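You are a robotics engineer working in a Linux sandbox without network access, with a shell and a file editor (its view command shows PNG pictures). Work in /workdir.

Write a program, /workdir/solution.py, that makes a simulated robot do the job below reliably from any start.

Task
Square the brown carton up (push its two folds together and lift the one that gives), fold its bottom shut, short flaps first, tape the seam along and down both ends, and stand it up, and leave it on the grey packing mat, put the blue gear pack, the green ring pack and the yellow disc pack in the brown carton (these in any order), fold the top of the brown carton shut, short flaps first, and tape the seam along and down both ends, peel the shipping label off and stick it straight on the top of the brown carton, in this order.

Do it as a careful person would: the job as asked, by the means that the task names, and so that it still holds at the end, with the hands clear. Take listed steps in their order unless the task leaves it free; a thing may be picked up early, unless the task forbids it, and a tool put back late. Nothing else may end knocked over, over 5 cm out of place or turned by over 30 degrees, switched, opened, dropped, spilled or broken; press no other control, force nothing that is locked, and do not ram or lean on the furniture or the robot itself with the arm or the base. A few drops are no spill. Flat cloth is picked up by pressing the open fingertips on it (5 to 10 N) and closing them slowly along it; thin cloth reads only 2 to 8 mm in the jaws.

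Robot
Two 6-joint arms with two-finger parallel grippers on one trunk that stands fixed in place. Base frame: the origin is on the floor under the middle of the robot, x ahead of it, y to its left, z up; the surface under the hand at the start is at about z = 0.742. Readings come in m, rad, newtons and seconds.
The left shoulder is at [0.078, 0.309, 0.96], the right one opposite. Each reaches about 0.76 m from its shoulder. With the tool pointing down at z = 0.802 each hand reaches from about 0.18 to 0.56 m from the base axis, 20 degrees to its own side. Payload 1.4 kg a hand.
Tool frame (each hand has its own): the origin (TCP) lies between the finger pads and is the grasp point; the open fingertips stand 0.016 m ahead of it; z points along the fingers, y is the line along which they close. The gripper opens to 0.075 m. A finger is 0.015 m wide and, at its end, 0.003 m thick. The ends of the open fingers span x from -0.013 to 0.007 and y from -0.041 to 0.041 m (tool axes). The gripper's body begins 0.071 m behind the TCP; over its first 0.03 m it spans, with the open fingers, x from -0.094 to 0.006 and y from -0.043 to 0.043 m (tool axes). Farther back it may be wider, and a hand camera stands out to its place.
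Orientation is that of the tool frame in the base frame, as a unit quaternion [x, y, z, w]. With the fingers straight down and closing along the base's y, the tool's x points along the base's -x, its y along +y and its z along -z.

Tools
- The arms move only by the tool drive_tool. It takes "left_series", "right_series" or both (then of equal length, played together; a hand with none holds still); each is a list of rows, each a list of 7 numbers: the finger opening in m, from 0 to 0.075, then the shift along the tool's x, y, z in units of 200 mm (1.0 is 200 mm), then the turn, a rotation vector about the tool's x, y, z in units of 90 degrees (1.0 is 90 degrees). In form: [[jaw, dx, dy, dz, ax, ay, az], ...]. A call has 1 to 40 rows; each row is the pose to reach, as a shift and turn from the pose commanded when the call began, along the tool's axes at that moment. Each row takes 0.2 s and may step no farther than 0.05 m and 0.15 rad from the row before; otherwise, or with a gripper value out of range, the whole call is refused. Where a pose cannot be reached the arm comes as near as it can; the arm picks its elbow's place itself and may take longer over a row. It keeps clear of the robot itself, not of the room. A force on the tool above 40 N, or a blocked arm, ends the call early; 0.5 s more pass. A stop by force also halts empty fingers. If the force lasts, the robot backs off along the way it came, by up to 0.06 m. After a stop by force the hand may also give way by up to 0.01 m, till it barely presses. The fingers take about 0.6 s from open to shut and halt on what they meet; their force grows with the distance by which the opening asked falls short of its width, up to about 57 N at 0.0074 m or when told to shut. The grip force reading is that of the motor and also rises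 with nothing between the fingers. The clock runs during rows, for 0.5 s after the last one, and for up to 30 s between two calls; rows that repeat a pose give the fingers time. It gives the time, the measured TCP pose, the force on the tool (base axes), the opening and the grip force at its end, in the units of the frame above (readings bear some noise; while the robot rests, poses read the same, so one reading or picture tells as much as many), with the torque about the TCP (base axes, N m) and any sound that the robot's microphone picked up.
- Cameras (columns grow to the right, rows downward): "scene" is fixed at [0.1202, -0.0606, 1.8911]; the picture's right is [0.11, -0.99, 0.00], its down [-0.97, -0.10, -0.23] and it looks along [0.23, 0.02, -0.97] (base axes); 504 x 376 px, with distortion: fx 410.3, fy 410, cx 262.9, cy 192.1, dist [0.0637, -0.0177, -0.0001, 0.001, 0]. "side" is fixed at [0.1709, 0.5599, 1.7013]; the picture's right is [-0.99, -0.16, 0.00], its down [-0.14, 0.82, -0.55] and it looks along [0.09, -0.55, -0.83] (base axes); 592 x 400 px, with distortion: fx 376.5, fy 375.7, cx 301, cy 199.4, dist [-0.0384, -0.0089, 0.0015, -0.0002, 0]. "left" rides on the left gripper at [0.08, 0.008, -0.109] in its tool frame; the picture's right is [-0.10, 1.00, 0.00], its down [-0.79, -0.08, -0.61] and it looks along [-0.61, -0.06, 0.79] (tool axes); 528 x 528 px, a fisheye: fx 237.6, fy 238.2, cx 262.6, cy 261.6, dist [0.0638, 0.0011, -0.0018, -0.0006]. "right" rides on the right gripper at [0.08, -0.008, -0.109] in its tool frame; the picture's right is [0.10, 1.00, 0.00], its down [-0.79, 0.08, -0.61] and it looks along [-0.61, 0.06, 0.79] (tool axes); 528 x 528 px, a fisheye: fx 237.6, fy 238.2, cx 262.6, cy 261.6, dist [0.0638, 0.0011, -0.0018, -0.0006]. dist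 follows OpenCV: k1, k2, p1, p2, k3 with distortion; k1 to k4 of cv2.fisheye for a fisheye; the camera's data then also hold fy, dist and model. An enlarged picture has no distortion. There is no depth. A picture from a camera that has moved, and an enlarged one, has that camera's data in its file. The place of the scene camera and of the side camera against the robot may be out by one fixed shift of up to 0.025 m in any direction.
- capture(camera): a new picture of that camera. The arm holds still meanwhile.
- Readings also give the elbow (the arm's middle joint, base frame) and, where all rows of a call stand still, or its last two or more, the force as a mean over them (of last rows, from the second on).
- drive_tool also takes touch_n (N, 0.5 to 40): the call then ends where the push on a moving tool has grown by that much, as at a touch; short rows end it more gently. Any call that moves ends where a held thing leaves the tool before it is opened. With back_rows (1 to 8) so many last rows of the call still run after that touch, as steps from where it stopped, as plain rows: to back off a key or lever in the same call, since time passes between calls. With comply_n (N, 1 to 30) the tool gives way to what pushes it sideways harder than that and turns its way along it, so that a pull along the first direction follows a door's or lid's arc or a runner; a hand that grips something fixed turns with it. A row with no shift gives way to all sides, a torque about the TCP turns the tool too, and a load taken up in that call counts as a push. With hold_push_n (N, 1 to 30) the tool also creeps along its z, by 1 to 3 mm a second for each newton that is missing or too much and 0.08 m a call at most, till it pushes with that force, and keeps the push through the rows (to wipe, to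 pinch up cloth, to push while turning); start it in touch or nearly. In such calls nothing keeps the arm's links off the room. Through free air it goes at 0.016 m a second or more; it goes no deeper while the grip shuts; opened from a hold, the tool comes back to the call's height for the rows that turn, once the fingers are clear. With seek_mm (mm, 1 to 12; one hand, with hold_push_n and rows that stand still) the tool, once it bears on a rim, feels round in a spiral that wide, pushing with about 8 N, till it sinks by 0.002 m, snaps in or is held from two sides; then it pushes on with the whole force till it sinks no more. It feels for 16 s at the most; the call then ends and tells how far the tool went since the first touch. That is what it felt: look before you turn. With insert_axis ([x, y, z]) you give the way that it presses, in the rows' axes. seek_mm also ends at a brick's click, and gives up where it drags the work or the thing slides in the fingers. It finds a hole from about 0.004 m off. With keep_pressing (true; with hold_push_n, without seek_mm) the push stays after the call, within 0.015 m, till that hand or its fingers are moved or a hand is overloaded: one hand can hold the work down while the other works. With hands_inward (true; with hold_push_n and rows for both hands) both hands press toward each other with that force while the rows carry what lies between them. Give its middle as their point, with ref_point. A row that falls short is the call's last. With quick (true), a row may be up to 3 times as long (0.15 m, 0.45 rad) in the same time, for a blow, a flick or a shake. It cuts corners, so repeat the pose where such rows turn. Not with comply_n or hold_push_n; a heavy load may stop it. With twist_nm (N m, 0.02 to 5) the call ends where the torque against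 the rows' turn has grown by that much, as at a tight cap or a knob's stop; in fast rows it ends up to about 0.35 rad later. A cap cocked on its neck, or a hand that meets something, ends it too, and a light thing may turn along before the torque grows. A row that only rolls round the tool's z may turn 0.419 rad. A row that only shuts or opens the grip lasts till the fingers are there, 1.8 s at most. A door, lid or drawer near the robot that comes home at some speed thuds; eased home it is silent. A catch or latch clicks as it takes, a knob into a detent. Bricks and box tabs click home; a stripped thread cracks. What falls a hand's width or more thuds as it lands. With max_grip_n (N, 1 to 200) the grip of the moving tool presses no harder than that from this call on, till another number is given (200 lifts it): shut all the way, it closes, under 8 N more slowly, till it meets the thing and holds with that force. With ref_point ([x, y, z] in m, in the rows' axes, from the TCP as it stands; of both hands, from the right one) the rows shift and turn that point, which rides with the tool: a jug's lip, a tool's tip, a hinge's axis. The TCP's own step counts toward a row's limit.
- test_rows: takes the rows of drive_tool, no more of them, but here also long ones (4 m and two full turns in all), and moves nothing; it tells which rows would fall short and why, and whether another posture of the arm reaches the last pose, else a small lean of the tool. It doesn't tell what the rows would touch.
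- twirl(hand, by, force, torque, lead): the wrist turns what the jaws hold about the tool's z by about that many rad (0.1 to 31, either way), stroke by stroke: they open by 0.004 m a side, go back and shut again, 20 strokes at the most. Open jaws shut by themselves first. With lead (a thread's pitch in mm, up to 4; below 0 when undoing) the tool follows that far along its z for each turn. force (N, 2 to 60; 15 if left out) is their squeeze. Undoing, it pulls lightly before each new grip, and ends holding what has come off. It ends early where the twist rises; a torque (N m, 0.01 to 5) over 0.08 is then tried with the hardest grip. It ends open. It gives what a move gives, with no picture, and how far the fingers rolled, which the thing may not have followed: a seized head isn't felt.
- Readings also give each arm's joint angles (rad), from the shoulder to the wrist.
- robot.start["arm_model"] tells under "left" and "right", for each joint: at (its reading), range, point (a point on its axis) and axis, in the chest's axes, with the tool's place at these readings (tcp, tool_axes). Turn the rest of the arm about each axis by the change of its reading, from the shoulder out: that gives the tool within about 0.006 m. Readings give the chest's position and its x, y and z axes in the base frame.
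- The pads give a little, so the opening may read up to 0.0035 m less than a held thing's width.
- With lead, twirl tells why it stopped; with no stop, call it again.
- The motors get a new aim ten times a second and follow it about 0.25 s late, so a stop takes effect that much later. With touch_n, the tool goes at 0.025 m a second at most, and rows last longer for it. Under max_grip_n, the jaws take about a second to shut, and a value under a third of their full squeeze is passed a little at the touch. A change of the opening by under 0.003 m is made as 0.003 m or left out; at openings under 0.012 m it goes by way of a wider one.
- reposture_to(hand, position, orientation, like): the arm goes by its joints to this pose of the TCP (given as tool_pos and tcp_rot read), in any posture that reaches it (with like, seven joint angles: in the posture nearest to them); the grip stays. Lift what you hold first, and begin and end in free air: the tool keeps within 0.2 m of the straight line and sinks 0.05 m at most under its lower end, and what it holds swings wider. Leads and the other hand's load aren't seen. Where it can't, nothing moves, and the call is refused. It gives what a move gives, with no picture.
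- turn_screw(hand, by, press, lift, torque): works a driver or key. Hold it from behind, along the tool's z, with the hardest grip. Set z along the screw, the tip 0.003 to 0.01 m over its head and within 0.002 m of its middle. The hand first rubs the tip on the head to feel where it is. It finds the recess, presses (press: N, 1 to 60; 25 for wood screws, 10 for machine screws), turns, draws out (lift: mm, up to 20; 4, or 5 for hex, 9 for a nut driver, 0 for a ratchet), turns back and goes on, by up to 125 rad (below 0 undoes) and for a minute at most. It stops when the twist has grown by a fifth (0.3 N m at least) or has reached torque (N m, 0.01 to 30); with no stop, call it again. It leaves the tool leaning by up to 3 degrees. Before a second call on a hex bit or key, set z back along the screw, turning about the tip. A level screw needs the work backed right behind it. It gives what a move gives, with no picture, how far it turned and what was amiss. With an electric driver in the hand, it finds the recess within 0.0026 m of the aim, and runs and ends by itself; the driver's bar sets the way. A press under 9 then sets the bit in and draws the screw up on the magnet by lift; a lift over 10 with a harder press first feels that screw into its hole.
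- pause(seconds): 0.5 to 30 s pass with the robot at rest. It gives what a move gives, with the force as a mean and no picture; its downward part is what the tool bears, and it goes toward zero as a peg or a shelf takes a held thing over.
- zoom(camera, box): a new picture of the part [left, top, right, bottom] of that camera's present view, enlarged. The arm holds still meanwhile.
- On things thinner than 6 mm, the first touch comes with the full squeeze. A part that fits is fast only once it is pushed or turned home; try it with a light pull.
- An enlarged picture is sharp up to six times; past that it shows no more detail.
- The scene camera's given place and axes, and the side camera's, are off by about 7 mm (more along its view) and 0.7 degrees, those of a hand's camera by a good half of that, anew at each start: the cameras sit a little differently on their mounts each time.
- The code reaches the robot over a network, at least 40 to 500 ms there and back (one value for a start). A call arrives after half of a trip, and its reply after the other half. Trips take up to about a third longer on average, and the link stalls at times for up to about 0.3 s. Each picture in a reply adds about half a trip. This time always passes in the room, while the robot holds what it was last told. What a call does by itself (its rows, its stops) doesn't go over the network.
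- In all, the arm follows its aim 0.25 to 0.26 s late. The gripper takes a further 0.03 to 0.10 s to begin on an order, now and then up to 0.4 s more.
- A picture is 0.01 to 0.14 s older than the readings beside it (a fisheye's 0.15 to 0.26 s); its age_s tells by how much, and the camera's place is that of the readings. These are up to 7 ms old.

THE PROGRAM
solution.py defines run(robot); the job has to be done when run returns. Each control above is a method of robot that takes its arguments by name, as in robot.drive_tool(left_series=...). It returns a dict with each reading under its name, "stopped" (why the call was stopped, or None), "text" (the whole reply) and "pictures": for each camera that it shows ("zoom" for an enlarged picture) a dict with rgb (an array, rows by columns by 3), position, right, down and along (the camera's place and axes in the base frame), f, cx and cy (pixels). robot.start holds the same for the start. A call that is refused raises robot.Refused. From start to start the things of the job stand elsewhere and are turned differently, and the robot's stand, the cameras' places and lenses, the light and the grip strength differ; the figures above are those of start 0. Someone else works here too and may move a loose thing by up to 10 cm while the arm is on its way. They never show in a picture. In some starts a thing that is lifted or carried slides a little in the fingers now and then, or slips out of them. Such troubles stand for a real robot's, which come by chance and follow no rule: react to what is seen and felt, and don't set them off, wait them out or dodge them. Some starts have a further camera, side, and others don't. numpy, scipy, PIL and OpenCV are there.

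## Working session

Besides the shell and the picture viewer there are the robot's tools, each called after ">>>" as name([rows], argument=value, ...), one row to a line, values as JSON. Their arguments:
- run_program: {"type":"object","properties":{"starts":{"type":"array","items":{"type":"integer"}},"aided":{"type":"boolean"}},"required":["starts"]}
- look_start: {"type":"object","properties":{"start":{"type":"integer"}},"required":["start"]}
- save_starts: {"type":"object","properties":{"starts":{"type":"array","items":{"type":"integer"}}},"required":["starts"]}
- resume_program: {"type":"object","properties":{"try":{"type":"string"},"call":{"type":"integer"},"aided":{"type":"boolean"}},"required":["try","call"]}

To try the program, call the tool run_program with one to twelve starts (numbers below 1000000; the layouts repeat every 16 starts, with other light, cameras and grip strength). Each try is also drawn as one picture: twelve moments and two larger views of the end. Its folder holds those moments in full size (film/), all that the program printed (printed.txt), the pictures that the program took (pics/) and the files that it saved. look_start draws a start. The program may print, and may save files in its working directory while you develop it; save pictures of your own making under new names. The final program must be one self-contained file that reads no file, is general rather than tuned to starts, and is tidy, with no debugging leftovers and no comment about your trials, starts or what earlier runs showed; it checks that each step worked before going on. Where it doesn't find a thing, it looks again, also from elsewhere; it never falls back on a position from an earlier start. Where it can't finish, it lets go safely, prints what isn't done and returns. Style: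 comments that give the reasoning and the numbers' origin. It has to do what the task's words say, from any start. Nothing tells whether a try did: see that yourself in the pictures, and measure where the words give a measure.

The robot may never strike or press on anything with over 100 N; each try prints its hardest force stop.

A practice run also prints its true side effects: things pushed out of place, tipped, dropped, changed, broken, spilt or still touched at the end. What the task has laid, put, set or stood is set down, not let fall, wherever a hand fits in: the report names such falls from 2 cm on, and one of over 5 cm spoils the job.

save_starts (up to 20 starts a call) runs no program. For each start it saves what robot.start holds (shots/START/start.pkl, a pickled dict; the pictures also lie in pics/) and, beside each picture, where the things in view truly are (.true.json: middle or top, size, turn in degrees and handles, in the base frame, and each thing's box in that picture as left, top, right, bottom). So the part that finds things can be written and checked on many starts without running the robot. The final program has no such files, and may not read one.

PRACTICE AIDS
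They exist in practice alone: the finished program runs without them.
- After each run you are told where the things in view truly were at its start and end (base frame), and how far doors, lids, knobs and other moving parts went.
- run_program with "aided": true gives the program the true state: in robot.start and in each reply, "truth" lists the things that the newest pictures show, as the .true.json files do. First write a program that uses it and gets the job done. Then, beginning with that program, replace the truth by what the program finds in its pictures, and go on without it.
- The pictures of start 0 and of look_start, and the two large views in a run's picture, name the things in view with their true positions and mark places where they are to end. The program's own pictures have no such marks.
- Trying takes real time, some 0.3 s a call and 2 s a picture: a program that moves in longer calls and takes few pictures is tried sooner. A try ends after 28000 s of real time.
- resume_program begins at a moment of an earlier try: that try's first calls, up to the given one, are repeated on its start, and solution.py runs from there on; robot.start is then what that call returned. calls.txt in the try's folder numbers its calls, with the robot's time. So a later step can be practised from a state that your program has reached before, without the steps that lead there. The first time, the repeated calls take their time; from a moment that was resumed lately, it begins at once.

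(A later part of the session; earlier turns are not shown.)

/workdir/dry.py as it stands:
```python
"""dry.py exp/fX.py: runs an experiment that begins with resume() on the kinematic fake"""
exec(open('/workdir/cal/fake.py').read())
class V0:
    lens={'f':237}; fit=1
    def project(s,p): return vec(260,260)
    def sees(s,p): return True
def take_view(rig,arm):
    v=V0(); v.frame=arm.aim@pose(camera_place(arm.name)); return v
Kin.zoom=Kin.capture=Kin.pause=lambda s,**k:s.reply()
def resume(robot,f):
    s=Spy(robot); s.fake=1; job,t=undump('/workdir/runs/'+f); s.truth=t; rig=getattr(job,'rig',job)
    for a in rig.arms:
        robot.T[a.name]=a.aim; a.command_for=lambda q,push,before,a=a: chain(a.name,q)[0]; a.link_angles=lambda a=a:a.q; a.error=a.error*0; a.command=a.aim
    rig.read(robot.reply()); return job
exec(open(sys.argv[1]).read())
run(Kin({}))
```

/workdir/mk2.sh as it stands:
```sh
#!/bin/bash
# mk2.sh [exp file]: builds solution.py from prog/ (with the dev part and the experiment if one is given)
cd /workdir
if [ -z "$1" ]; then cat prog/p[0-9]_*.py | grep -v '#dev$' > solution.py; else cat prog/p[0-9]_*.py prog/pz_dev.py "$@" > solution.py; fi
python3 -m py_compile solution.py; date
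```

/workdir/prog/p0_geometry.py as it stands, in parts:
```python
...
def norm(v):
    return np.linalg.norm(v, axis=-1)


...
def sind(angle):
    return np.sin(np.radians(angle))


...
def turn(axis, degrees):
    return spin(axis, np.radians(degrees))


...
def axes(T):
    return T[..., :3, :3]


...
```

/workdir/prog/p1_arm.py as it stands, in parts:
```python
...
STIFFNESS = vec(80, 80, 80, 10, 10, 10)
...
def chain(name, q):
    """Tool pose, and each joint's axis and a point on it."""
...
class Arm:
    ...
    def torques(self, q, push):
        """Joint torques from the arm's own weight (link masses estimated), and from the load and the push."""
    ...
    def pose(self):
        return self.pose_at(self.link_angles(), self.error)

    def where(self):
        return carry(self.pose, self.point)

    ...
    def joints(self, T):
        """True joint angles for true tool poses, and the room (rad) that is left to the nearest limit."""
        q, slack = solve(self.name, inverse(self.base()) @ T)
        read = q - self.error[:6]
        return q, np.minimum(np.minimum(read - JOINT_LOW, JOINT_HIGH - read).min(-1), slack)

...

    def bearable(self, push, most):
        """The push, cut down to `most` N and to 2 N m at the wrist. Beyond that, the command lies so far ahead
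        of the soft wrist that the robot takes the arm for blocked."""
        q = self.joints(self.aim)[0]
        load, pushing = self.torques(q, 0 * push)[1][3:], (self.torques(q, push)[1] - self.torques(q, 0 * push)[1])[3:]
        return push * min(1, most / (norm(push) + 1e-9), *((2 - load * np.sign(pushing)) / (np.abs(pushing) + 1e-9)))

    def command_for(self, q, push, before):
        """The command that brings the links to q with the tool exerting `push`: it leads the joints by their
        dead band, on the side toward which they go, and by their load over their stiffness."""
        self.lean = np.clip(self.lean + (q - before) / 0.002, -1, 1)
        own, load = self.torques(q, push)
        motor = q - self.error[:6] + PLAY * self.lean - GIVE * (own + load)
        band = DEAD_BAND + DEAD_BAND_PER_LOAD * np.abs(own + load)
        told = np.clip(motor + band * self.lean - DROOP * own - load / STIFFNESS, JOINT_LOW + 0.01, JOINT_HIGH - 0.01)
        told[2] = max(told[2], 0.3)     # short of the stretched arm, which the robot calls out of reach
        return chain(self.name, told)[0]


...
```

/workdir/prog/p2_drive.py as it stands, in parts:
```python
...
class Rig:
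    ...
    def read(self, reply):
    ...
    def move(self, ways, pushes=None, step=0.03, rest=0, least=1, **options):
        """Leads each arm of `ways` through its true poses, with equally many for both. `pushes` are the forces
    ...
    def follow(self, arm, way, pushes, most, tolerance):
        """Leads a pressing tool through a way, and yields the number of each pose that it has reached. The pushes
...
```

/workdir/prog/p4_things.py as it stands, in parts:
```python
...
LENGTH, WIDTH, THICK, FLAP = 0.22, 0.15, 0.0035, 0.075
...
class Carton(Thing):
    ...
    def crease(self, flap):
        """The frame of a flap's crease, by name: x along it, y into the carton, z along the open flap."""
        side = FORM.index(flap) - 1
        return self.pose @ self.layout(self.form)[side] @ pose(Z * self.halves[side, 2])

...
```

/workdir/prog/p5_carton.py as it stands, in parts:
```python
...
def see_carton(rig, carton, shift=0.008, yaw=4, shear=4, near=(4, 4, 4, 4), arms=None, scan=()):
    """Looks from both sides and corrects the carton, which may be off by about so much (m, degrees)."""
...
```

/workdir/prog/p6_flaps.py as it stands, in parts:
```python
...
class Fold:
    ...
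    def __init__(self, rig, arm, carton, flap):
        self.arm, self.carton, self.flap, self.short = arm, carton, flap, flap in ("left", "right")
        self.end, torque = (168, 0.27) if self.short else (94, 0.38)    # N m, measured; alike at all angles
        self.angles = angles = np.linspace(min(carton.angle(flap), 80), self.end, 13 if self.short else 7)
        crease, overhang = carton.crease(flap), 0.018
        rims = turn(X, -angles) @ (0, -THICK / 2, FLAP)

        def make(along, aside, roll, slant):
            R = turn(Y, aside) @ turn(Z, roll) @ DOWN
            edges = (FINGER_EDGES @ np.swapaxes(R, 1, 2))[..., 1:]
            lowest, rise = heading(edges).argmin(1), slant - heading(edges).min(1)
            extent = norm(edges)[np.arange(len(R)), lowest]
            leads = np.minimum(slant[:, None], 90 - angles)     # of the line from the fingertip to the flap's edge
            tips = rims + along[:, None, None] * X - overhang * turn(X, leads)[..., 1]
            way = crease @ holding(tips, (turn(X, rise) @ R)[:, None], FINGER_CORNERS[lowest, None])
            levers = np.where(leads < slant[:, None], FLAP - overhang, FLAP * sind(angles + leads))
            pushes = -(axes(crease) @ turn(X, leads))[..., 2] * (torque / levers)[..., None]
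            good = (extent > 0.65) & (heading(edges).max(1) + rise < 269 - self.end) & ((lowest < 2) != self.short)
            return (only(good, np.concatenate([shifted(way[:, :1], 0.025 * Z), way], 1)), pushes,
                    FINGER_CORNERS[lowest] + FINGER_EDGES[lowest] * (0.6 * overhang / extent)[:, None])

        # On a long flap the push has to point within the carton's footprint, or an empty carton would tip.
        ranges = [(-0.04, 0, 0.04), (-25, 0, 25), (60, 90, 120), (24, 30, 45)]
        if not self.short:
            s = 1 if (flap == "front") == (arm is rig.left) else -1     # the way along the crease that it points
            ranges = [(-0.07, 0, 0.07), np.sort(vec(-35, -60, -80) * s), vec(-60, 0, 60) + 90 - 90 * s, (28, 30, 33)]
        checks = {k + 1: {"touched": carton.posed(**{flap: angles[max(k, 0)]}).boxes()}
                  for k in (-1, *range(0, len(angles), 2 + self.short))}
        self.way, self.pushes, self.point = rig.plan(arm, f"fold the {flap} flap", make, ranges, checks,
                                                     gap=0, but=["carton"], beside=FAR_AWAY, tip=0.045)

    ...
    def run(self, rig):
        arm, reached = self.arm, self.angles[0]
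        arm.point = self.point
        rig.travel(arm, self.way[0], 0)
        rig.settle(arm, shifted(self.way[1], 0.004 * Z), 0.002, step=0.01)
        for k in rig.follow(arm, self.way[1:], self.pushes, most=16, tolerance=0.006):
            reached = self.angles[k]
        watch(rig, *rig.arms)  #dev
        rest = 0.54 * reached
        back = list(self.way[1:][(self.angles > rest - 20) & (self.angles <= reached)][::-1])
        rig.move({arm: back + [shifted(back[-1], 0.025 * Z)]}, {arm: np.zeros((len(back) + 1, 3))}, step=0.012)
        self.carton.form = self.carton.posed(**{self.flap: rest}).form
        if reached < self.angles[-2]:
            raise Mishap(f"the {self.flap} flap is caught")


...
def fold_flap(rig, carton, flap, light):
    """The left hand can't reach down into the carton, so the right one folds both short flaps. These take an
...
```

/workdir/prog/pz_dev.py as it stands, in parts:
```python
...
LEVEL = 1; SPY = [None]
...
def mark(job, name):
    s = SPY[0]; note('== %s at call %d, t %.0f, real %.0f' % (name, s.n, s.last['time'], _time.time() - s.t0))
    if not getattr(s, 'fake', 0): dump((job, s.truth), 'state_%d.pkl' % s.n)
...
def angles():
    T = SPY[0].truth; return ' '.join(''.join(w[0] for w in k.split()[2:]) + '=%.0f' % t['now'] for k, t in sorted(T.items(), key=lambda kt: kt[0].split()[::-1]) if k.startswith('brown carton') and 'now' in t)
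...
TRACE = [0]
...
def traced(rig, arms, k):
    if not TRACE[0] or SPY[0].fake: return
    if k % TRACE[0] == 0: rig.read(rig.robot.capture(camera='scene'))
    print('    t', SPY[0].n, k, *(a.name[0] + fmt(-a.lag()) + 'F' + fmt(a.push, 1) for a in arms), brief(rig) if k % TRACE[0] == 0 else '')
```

```bash
cd /workdir; cat src/steps0.py; cat src/geo0.py | tail -50
```

```text
def see(b, cam='scene', n=0):
    b.cap(cam); b.angles(); t = b.truth['brown carton']
    print('    carton', t['centre'], t['yaw'], t['tilt'], t['foot_top_z'], )
def square(b):
    C, yaw = flat_frame(b.truth); P = lambda a, bb, z=0: app(C, V(a, bb, z)); A, B = C[:3, 0], C[:3, 1]
    RL = ori(yaw+90-28,45,-90); aL = V(0.006,-0.003,0.016)
    RR = ori(yaw+90+40,45,-90); aR = V(0.0,-0.039,0.016)
    b.go(left=put(P(0.015,-0.14,0.1),RL,aL), right=put(P(0.285,-0.03,0.08),RR,aR), jl=0, jr=0.075, quiet=True)
    zl = floor(b,'left',P(0.015,-0.145),RL,aL)-0.742
    b.go(left=put(P(0.015,-0.145,zl+0.025),RL,aL), quiet=True)
    servo(b,'left',put(P(0.015,-0.142,zl+0.0045),RL,aL),aL,axes=(2,),tol=0.001,quiet=True)
    b.go(left=shifted(b.des['left'],B*0.03),step=0.004,quiet=True)
    b.go(left=shifted(b.des['left'],V(0,0,-0.006)),fl=V(0,0,-8),n=4,hold=1,quiet=True)
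    b.cap('scene'); C, yaw = flat_frame(b.truth); A, B = C[:3, 0], C[:3, 1]
    zr = floor(b,'right',P(0.285,-0.03),RR,aR)-0.742
    b.go(right=put(P(0.285,-0.03,zr+0.003),RR,aR), quiet=True)
    b.go(right=put(P(0.248,-0.03,zr+0.003),RR,aR),step=0.004,quiet=True)
    def arc(aa, **kw): b.go(right=[put(P(0.11,-0.03,0)+rot(B,-a)@A*(0.138-min(a,90)*0.0002)+Z*zr,RR,aR) for a in aa],quiet=True,**kw)
    arc(range(10,50,10),step=0.005); see(b)
    arc(range(50,145,10),step=0.008,hold=8); see(b)
    arc(range(130,55,-10),step=0.01,hold=1); see(b)
    b.go(left=shifted(b.des['left'],Z*0.02-B*0.03),right=shifted(b.des['right'],A*0.03),fl=V(0,0,0),quiet=True)

def box_frame(b):
    """centre of the standing carton on the rim plane is not known from one entry: front wall middle + half width"""
    t=b.truth['brown carton']; R=rot(Z,t['yaw']); p=V(*t['centre'])+R@V(0,.0765,0); p[2]=.742
    return pose(p,R), t['yaw']
def get_gun(b, G0):
    Tg=put(V(-.045,-.017,-.018),ori(0,10,180)); Tu=put(V(-.06,-.017,-.018),ori(0,25,0))
    G1=pose(V(.45,-.541,.769),rot(Z,45)); b.at['right']=TIP
    b.go(right=put(V(.42,-.40,.98),ori(0,45,0)),jr=.06,quiet=True); glide(b,'right',shifted(G0@Tu,Z*.08),quiet=True)
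    b.go(right=G0@Tu,step=0.015,hold=1,quiet=True); b.go(jr=0,hold=3,quiet=True)
    b.mass['right']=(0.38,app(inv(Tu),V(0.01,0,0)))
    b.go(right=[shifted(G0@Tu,Z*.025),shifted(G1@Tu,Z*.025),G1@Tu],step=0.01,hold=1,quiet=True)
    b.mass['right']=(0,TIP); b.go(jr=.06,hold=3,quiet=True); b.go(right=shifted(G1@Tu,Z*.08),quiet=True)
    glide(b,'right',shifted(G1@Tg,Z*.08),quiet=True); b.cap('scene'); t=b.truth['red tape gun']
    G1=pose(V(*t['centre']),rot(Z,t['yaw']))
    b.go(right=shifted(G1@Tg,Z*.03),quiet=True); b.go(right=G1@Tg,step=0.01,hold=1,quiet=True); b.go(jr=0,hold=3)
    b.mass['right']=(0.38,app(inv(Tg),V(0.01,0,0))); b.mem['Tg']=Tg; b.mem['G1']=G1
    b.go(right=shifted(G1@Tg,Z*.1),step=0.015,hold=1,quiet=True)
    b.at['right']=app(inv(Tg),ROLLER)
def fold_long(b, h, s, daz, tilt, a0, zh, look=True):
    b.cap('scene'); C, yaw = box_frame(b); R=ori(yaw+daz,tilt,0)
    H=lambda t,lift=0: hook(C,s,R,t,zh,a0,d=.024,lift=lift)[0]; _,b.at[h],inw,nu=hook(C,s,R,0,zh,a0)
    def F(t):
        n=math.radians(min(nu,90-t)); f=.38/(.075*math.sin(math.radians(t+nu))) if t<90-nu else 7.5
        return f*(inw*math.sin(n)-Z*math.cos(n))
    k='fl' if h=='left' else 'fr_'
    b.go(**{h:H(0,.04)},quiet=True); b.go(**{h:H(0,.002)},step=.01,hold=1,quiet=True); b.go(**{k:F(0)*.7},n=2,quiet=True)
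    for ths in ((5,15,30),(45,60),(75,92)):
        b.go(**{h:[H(t) for t in ths],k:[F(t) for t in ths]},step=0.008,hold=1)
        if look: see(b); b.cap('side')
    b.go(**{h:[H(70),H(45,.005),H(35,.035)],k:[-Z*3,Z*0,Z*0]},quiet=True); see(b)
def roll(b, a, z, ph, nd, N, k=(1,1), n=3, say=True):
    """roller to (a,z) in the box frame; nd: surface normal's angle from +a toward up; N push"""
    C=b.mem['C']; A,B=C[:3,0],C[:3,1]; nn=A*math.cos(math.radians(nd))+Z*math.sin(math.radians(nd)); t=np.cross(nn,B)
    D=b.mem.setdefault('D',np.zeros(3)); p=app(C,V(a,0,z))
    r=b.go(right=gun_pose(p,-A,ph)@b.mem['Tg'],fr_=D-nn*N+t*b.mem.get('pull',0),n=n,step=.008,quiet=True)
    e=app(b.T['right'],b.at['right'])-p; q=app(inv(C),p+e)
    D-=110*(k[0]*t*(e@t)+k[1]*B*(e@B))+(110*nn*(e@nn) if N==0 else 0)
    er=np.degrees(logR(b.T['right'][:3,:3]@b.des['right'][:3,:3].T))@C[:3,:3]
    if say: print('  roll %.0f %.0f p%.0f ->'%(a*1e3,z*1e3,ph),(q*1e3).round(),'rot',er.round(),'D',(D@C[:3,:3]).round(1),'felt',(b.felt('right')@C[:3,:3]).round())
    return q
    B, m = balls(h, T, g); d = gap_to(B, W); k = sorted(d, key=d.get)[:3]
    return 'm%.2f ' % m + ' '.join('%s %.0f' % (n, d[n] * 1000) for n in k)
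def load_truth(s):
    import glob, json
    T = {}
    for f in glob.glob('/workdir/shots/%d/pics/*.true.json' % s):
        d = json.load(open(f))
        for t in (d if isinstance(d, list) else d.get('things', d)): T[t['name']] = t
    return T
def flat_frame(truth):
    i = truth['brown carton inside']; R = rot(Z, i['yaw']); p = V(*i['top']) + R @ V(0, .045, 0); p[2] = .742
    return pose(p, R), i['yaw']
ROLLER = V(.140, -.0505, 0)
def gun_pose(p, t, pitch):
    c, s = math.cos(math.radians(pitch)), math.sin(math.radians(pitch))
    u = -t * c - Z * s; v = -t * s + Z * c; R = np.column_stack([u, v, np.cross(u, v)])
    return pose(p - R @ ROLLER, R)
def glide(b, h, T, n=8, **kw):
    qa, qb = ik(h, b.des[h])[0], ik(h, T)[0]
    return b.go(**{h: [fk(h, qa + (qb - qa) * u) for u in np.linspace(0, 1, n + 1)[1:]]}, **kw)
def claw(A, th, psi=20):
    Rr = rot(-A, th); z = A * math.cos(math.radians(psi)) + Rr @ np.cross(Z, A) * math.sin(math.radians(psi))
    return aim(z, y=Rr @ Z)
def rclaw(A, th, psi=40):
    Rr = rot(-A, th); z = -A * math.cos(math.radians(psi)) + Rr @ np.cross(Z, A) * math.sin(math.radians(psi))
    return aim(z, x=-A)
def pinch(yaw,cen,th,lead,psi=10,roll=-90,a0=0.02,d=.052,up=0,half=.1245):
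    Rc=rot(Z,yaw)@rot(-X,th); s,c=math.sin(math.radians(th)),math.cos(math.radians(th))
    Fl=pose(V(cen[0],cen[1],.742+half*s+.077*c+up),Rc)@pose(V(0,-.051,.076),rot(-X,lead))
    return Fl@pose(V(a0,-d,0),ori(90+psi,90,roll))
def long_pose(C, yaw, s, th, zh=.1775, a0=-.02, r=.053, extra=0):
    t=math.radians(th); n=V(0,-math.cos(t),math.sin(t)); d=V(0,math.sin(t),math.cos(t))
    off=.005+extra+(0 if s>0 else max(0,math.tan(math.radians(46-th)))*(.075-r))
    p=V(0,-.0765,zh)+d*r+n*off; p[1]*=s; n[1]*=s; p[0]=a0-s*(.008+.03*np.clip((th-40)/50,0,1))
    return put(app(C,p),ori(yaw+45,58,0) if s>0 else ori(yaw+135,42,0)), -C[:3,:3]@n
def carton_boxes(C, zh, short=(90,90), long=(0,0)):
    R=C[:3,:3]; W={'body':box(app(C,V(0,0,zh/2)),(.112,.078,zh/2),R)}
    for s,t,n in ((1,long[0],'ff'),(-1,long[1],'bf')):
        Q=rot(-X*s,t); W[n]=box(app(C,V(0,-s*.0765,zh)+Q@V(0,0,.0375)),(.108,.002,.0375),R@Q)
    for s,t,n in ((1,short[0],'lf'),(-1,short[1],'rf')):
        Q=rot(Y*s,t); W[n]=box(app(C,V(-s*.111,0,zh-.004)+Q@V(0,0,.0375)),(.002,.072,.0375),R@Q)
    return W
def hook(C, s, R, th, zh, a0, d=.028, lift=0):
    """finger edge across the free edge of long flap s (1 front, -1 back); returns pose, contact point (tool), inward direction"""
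    inw=C[:3,1]*s; sy=np.sign((R@Y)@(inw-Z))
    at=V(.006,sy*(.003+.47*d),.016-d); tip=V(.006,sy*.003,.016); w=R@(at-tip); nu=math.degrees(math.atan2(w[2],w@inw)); L=math.hypot(w[2],w@inw)
    t=math.radians(th); H=app(C,V(a0,-s*.0765,zh)); dirn=inw*math.sin(t)+Z*math.cos(t); n=Z*math.sin(t)-inw*math.cos(t)
    if th<90-nu: p=H+dirn*.075+n*.002
    else: p=H+dirn*(.075-L)+n*.002+inw*(w@inw)+Z*w[2]
    return put(p+Z*lift,R,at), at, inw, nu
```

```bash
cd /workdir && for f in e31 e34 e35 e39 e40 e41; do echo "#### $f"; cat exp/$f.py; done; cat tmp/k2.py; cat cal/fake.py
```

```text
#### e31

def run(robot):
    b = Bot(robot); b.cap('scene')
    C, yaw = box_frame(b); A, B = C[:3, 0], C[:3, 1]; P=lambda a,bb,z: app(C,V(a,bb,z))
    b.go(left=put(P(-.06,-.02,.275),ori(yaw,60,0)),right=put(P(.09,0,.28),ori(yaw+150,50,0)),quiet=True)
    b.go(right=put(P(.17,0,.28),ori(yaw+135,50,0)),quiet=True)
    fold_long(b,'left',1,-18,65,-.03,.1775)
    b.go(left=put(P(-.17,-.02,.28),ori(yaw,60,0)),quiet=True,jl=.075)
    fold_long(b,'right',-1,150,58,.02,.1775)
    b.go(right=put(P(.17,0,.28),ori(yaw+135,50,0)),quiet=True); see(b)
    C, yaw = box_frame(b); A, B = C[:3, 0], C[:3, 1]; b.mem['C']=C; b.at['left']=V(.006,0,.016)
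    b.go(left=[put(P(-.07,0,z),ori(yaw,55,0),V(.006,0,.016)) for z in (.26,.22,.181)],fl=[Z*0,-Z*6,-Z*10],step=.01,hold=1); see(b)
    b.go(fl=-Z*16,n=2,hold=1); see(b); b.cap('side')
    get_gun(b,pose(V(.469,-.541,.769),rot(Z,10)))
    glide(b,'right',gun_pose(P(.2,0,.15),-A,95)@b.mem['Tg'],hold=1); see(b); b.show('gun')
#### e34

def run(robot):
    b = Bot(robot); b.cap('scene'); b.cap('side')
    C, yaw = box_frame(b); A, B = C[:3, 0], C[:3, 1]; P=lambda a,bb,z: app(C,V(a,bb,z)); Tg=b.mem['Tg']; b.mem['C']=C
    def look(a=.1,z=.16): b.zoom_at('side',P(a,0,z),.25); b.angles()
    for i in range(3): roll(b,.14,.125,100,0,0)
    roll(b,.126,.125,100,0,3); b.mem['pull']=2
    for z in (.14,.155,.17,.18): q=roll(b,.124,z,100,0,3)
    look()
    roll(b,.120,.189,97,30,3); roll(b,.112,.193,92,60,3); roll(b,.10,.193,85,90,4); look()
    for a,ph in ((.085,78),(.07,70),(.05,65),(.03,60),(.01,60)): roll(b,a,.193,ph,90,6)
    look(.06); b.cap('left'); see(b)
#### e35

def run(robot):
    b = Bot(robot); b.cap('scene'); b.cap('side')
    C=b.mem['C']; yaw=-77; A, B = C[:3, 0], C[:3, 1]; P=lambda a,bb,z: app(C,V(a,bb,z)); Tg=b.mem['Tg']
    def look(a=-.1,z=.16,cam='left'): b.cap(cam); b.zoom_at(cam,P(a,0,z),.25); b.angles()
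    roll(b,-.0,.193,60,90,6)
    b.go(fl=Z*0,n=2,quiet=True); b.go(left=shifted(b.des['left'],-A*.06+Z*.02),quiet=True); see(b)
    b.go(left=put(P(-.2,-.17,.2),ori(yaw+60,65,0)),quiet=True)
    for a,ph in ((-.02,60),(-.045,60),(-.07,60),(-.09,60),(-.105,60)): roll(b,a,.193,ph,90,6)
    look(); see(b)
    roll(b,-.12,.193,60,90,2); b.mem['D'][2]=0
    for a in (-.14,-.16,-.17): roll(b,a,.191,60,90,0)
    look(-.13); see(b)
    for ph in (80,100): roll(b,-.17,.191,ph,90,0,n=5); look(-.13)
    see(b)
#### e39

def run(robot):
    b = Bot(robot); b.cap('scene')
    C=b.mem['C']; yaw=-77; A, B = C[:3, 0], C[:3, 1]; P=lambda a,bb,z: app(C,V(a,bb,z)); Tg=b.mem['Tg']
    Lw=[put(V(.40,.30,1.12),ori(-20,50,0)),put(P(-.2,-.06,.42),ori(yaw+44,50,0)),put(P(-.05,-.06,.30),ori(yaw+44,42,0)),put(P(-.05,-.055,.195),ori(yaw+44,40,0))]
    b.at['left']=TIP
    b.go(left=Lw[0],quiet=True,jl=0)
    b.mem['pull']=0; b.mem['D']=V(0,0,1.)
    for a,z,ph in ((-.16,.19,70),(-.155,.185,40),(-.15,.175,12),(-.145,.17,12)): roll(b,a,z,ph,90,0,n=4)
    b.go(left=Lw[1:]); b.go(left=shifted(Lw[-1],-Z*.017),fl=-Z*9,n=5,hold=2); see(b); b.cap('side')
    def look(): b.zoom_at('side',P(-.11,0,.16),.25)
    roll(b,-.13,.168,12,90,0); roll(b,-.124,.168,12,180,2); see(b); roll(b,-.124,.168,12,180,4); see(b); look()
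    for z in (.16,.15,.14,.13,.12): roll(b,-.124,z,15,180,4.5); see(b)
    look()
    roll(b,-.135,.12,15,180,0); b.go(left=Lw[-1],fl=Z*0,quiet=True); b.go(left=Lw[-2::-1]); see(b)
    for ph in (35,50,62,75): roll(b,-.14,.115,ph,180,0)
    roll(b,-.17,.2,75,90,0); roll(b,-.17,.3,75,90,0); see(b); look(); 
    b.go(left=[put(P(-.35,-.02,.22),ori(yaw+45,55,0)),put(P(-.30,-.07,.12),ori(yaw+20,60,0))],quiet=True,jl=.075); b.cap('left'); b.zoom_at('left',P(-.11,0,.15),.2)
#### e40

def run(robot):
    b = Bot(robot); b.cap('scene')
    Tg=b.mem['Tg']; G1=b.mem['G1']
    b.go(fr_=Z*0,quiet=True); C=b.mem['C']; b.go(right=gun_pose(app(C,V(.22,0,.25)),-C[:3,0],80)@Tg,quiet=True); glide(b,'right',shifted(G1@Tg,Z*.11),n=12,quiet=True); b.go(right=shifted(G1@Tg,Z*.04))
    b.go(right=shifted(G1@Tg,-Z*.002),step=.008,hold=1); b.mass['right']=(0,TIP); b.go(jr=.06,hold=3); b.go(right=shifted(G1@Tg,Z*.1),quiet=True)
    b.cap('scene'); print(G1); b.show('gun'); C,yaw=box_frame(b); A,B=C[:3,0],C[:3,1]
    RL=ori(yaw+15,50,90); RR=ori(yaw+150,50,-135)
    b.at['left']=contact(RL,-A); b.at['right']=contact(RR,A)
    S=lambda K,off=0,dz=0: dict(left=shifted(squeeze_pose(K,-1,RL,off),Z*dz),right=shifted(squeeze_pose(K,1,RR,off),Z*dz))
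    glide(b,'right',S(C,.05,.03)['right'],jr=0,quiet=True); glide(b,'left',S(C,.05,.03)['left'],jl=0,quiet=True)
    b.go(**S(C,.012),hold=1); b.go(**S(C,0),step=.005,fl=A*1,fr_=-A*1,quiet=True); b.go(fl=A*5,fr_=-A*5,n=3,hold=1); see(b); b.cap('side')
    b.go(**S(roll_frame(C,0,.07),0,.002),step=.01,hold=1); see(b)
    for t in (15,30,45,60,75,90):
        b.go(**S(roll_frame(C,t,.07+t*.0004),0,-.005),step=.008,hold=1); see(b); b.cap('side')
    K=roll_frame(C,90,.07+.036); b.go(fl=A*0,fr_=A*0,n=2,quiet=True); b.go(**S(K,.04,.01),quiet=True); b.go(**S(K,.06,.08),quiet=True); see(b); b.show('carton inside')
#### e41

def resync(b,h,T=None):
    T=b.T[h] if T is None else T
    b.take(b.robot.reposture_to(hand=h, position=T[:3, 3].tolist(), orientation=Rot.from_matrix(T[:3, :3]).as_quat().tolist()))
    b.cmd[h]=b.des[h]=T.copy(); b.fr[h]=np.zeros(6); b.push[h]=np.zeros(3); b.save()
def weigh(b,h):
    T=b.des[h]; f=[]
    for d in (.03,0,.03,0):
        b.go(**{h:shifted(T,Z*d)},step=.01,hold=2,quiet=True); f.append(b.F[h][2])
    return np.mean(f)
def run(robot):
    b = Bot(robot); b.cap('scene'); t=b.truth['brown carton']; yaw=t['yaw']; c0=V(*t['centre'][:2]); c1=V(.43,-.14); B=rot(Z,yaw)@Y
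    b.at['right']=V(0,0,0)
    b.go(left=put(V(.36,.2,.95),ori(-20,25,0)),quiet=True)
    T0=pinch(yaw,c0,0,15,psi=0,half=.053)
    resync(b,'right',shifted(b.T['right'],V(-.06,-.03,.02)))
    b.go(right=shifted(b.des['right'],V(-.12,0,0)),jr=.06,quiet=True); glide(b,'right',shifted(T0,-B*0.07+Z*0.01),quiet=True)
    b.go(right=shifted(T0,-B*0.04-Z*0.005),quiet=True); b.go(right=shifted(T0,-Z*0.005),step=0.01,hold=1)
    b.go(right=T0,jr=0,n=3,hold=2); b.cap('side')
    for th,lead,u,up in ((20,20,.1,.015),(40,15,.5,.02),(60,5,.9,.02),(75,0,1,.015),(90,-5,1,0)):
        b.go(right=pinch(yaw+(-55-yaw)*u,c0*(1-u)+c1*u,th,lead,psi=0,half=.053,up=up),step=0.012,hold=1,quiet=True); see(b)
    b.go(jr=0.04,hold=3); b.go(right=shifted(b.des['right'],Z*.06),quiet=True); glide(b,'right',put(V(.33,-.36,.98),ori(0,25,0)),quiet=True); see(b); b.cap('side'); b.show('inside')
    b.at['left']=TIP
    for n,y in (('blue gear pack',5),('green ring pack',-27),('yellow disc pack',-14)):
        p=V(*b.truth[n]['centre']); T=put(p,ori(y,15 if n[0]=='b' else 0,0),V(0,0,.006))
        glide(b,'left',shifted(T,Z*.06),jl=.075,quiet=True); w0=weigh(b,'left')
        b.go(left=T,step=.015,hold=1,quiet=True); b.go(jl=0,hold=3,max_grip_n=25); b.go(left=shifted(T,Z*.06),step=.015,quiet=True); w1=weigh(b,'left')
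        print(n,w0,w1,w1-w0)
        b.go(left=T,step=.015,hold=1,quiet=True); b.go(jl=.075,hold=3,quiet=True,max_grip_n=200); b.go(left=shifted(T,Z*.06),quiet=True)
    b.go(left=put(V(.36,.25,.95),ori(-20,25,0)),quiet=True); b.cap('scene')
exec(open('/workdir/cal/fake.py').read()); LEVEL=int(sys.argv[1])
for l in (map(int,sys.argv[2:]) if sys.argv[2:] else (0,1,3,4,5,7,10)):
  for stage in 'bt':
    t0=time.time(); FREE.clear(); rig=fake_rig(l); carton=rig.things[0]; L,R=rig.arms
    m=place(rig.mat); y=np.clip(-.12,m[1]+.06,m[1]+.09); carton.form[0]=84
    if stage=='b': carton.lay(max(.42,m[0]-.14),y,-85,True)
    else: carton.form[5:]=90; carton.lay(np.clip(.42,m[0]-.075,m[0]+.075),y,-85,True)
    r=[]
    try: [fold_flap(rig,carton,f,stage=='b') for f in ('left','right','front','back')]
    except Mishap as e: print(e)
    print(l,stage,fmt(place(carton.pose)),fmt([f for f,n in FREE],1,2))
"""kinematic stand-in for the robot, to test reach and free ways on all layouts"""
exec(open('/workdir/cal/replay.py').read())
import json
def load_truth(s):
    T={}
    for f in glob.glob('/workdir/shots/%d/pics/*.true.json'%s):
        d=json.load(open(f))
        for t in (d if isinstance(d,list) else d.get('things',d)): T[t['name']]=t
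    return T
class Kin:
    class Refused(Exception): pass
    def __init__(s,truth):
        s.T={h:pose((.27,-MIRROR[h]*.47,1.03),attitude(-MIRROR[h]*30,15)) for h in MIRROR}; s.gap={h:.075 for h in MIRROR}; s.start=s.reply(); s.start['truth']=list(truth.values()); s.held=.003
    def reply(s):
        r=dict(text='',stopped=None,time=0)
        for h in MIRROR: r.update({h+'_tool_pos':place(s.T[h]),h+'_tcp_rot':Rotation.from_matrix(axes(s.T[h])).as_quat(),h+'_finger_gap':s.gap[h],h+'_ft_force':[0,0,0]})
        return r
    def drive_tool(s,**kw):
        for h in MIRROR:
            if h+'_series' in kw: r=np.array(kw[h+'_series'][-1]); s.T[h]=s.T[h]@pose(r[1:4]*.2,from_rotvec(r[4:]*math.pi/2)); s.gap[h]=max(r[0],s.held)
        return s.reply()
    def reposture_to(s,**kw): return s.reply()
def fake_rig(l):
    T=load_truth(l); spy=Spy(Kin(T)); spy.fake=1; rig=Rig(spy); rig.mat=flat_pose(*MATS[l],0,MAT_Z)
    rig.boxes['leaflet']=rig.mat@pose((0.39,-0.09,0.07),turn(Y,36)),vec(.11,.3,.2)
    for a in rig.arms: a.command_for=lambda q,push,before,a=a: chain(a.name,q)[0]; a.link_angles=lambda a=a:a.q; a.error=a.error*0
    rig.lose_step(rig.arms)
    c=Carton(); t=T['brown carton inside']; p=carry(tpose(t,np.eye(4),'top'),vec(.075,.045,0)); c.lay(p[0],p[1],t['yaw'],False)
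    gun=new_gun(); gun.pose=flat_pose(MATS[l][0]-.016,MATS[l][1]-.341,10,.769); fe=new_feeder(); fe.pose=tpose(T['shipping label'],np.eye(4))@pose(-LABEL_PLACE)
    ps=[new_pack(k) for k in PACK_SIZES]
    for p,n in zip(ps,('blue gear pack','green ring pack','yellow disc pack')): p.pose=tpose(T[n],np.eye(4))
    rig.things=[c,gun,fe]+ps
    return rig
def take_view(rig,arm):
    class V: frame=arm.aim@pose(camera_place(arm.name))
    return V
def _fit(self,*a,**k): self.share=1; return 1
Thing.fit=_fit
Carton.scan=lambda *a:None
```

```bash
cd /workdir && python3 - <<'E'
import re
p='prog/p1_arm.py'; s=open(p).read()
a=s.index('    def bearable'); b=s.index('    def command_for')
s=s[:a]+'''    def bearable(self, push, most=20):
        """The push, cut down to `most` N and to what turns the command 0.3 rad off the soft arm's pose. Not far
        beyond that, the robot takes the arm for blocked."""
        q = self.joints(self.aim)[0]
        pushes = np.outer(np.linspace(1, 0.3, 15), push * min(1, most / (norm(push) + 1e-9)))
        return next((push for push in pushes if norm(self.torques(q, push)[1] / STIFFNESS @ chain(self.name, q)[1]) < 0.3),
                    pushes[-1])

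'''+s[b:]
open(p,'w').write(s)
p='prog/p6_flaps.py'; s=open(p).read()
s=s.replace('(168, 0.27) if self.short else (94, 0.38)','(163, 0.27) if self.short else (94, 0.42)')
s=s.replace("crease, overhang = carton.crease(flap), 0.018","crease, overhang = carton.crease(flap), 0.018 if self.short else 0.023")
s=s.replace('''            levers = np.where(leads < slant[:, None], FLAP - overhang, FLAP * sind(angles + leads))
            pushes = -(axes(crease) @ turn(X, leads))[..., 2] * (torque / levers)[..., None]
''','''            # On a long flap the push is kept steep, or an empty carton would slide or tip away from it.
            steep = leads if self.short else np.minimum(leads, 15)
            levers = (FLAP - overhang * (leads < slant[:, None])) * sind(np.maximum(angles + steep, 28))
            pushes = -(axes(crease) @ turn(X, steep))[..., 2] * (torque / levers)[..., None]
''')
s=s.replace("        # On a long flap the push has to point within the carton's footprint, or an empty carton would tip.\n","")
s=s.replace('''        for k in rig.follow(arm, self.way[1:], self.pushes, most=16, tolerance=0.006):
            reached = self.angles[k]
''','''        if self.short:
            for k in rig.follow(arm, self.way[1:], self.pushes, most=16, tolerance=0.006):
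                reached = self.angles[k]
        else:
            for k, reached in enumerate(self.angles):
                rig.move({arm: self.way[k + 1]}, {arm: arm.bearable(self.pushes[k])}, step=0.007, least=3)
                traced(rig, [arm], k)  #dev
''')
open(p,'w').write(s)
E
cat > exp/f9.py <<'E'

def run(robot):
    global LEVEL; LEVEL=3
    rig=resume(robot,'079_start22/state_184.pkl'); carton,gun,feeder=rig.things[:3]; L,R=rig.arms
    TRACE[:]=1,'b','t'
    for f in ('front','back'):
        fold_flap(rig,carton,f,True); see_carton(rig,carton,.02,8,scan=[f]); mark(rig,f)
E
python3 dry.py exp/f9.py | tail; ./mk2.sh exp/f9.py
```

```text
   plan l fold the front flap 1.00 [-4 -54 -4 30]
== front at call 13, t 0, real 0
   plan r fold the back flap 0.84 [-70 -63 -59 30] 7:T4#24=13
== back at call 26, t 0, real 1
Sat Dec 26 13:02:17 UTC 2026
```

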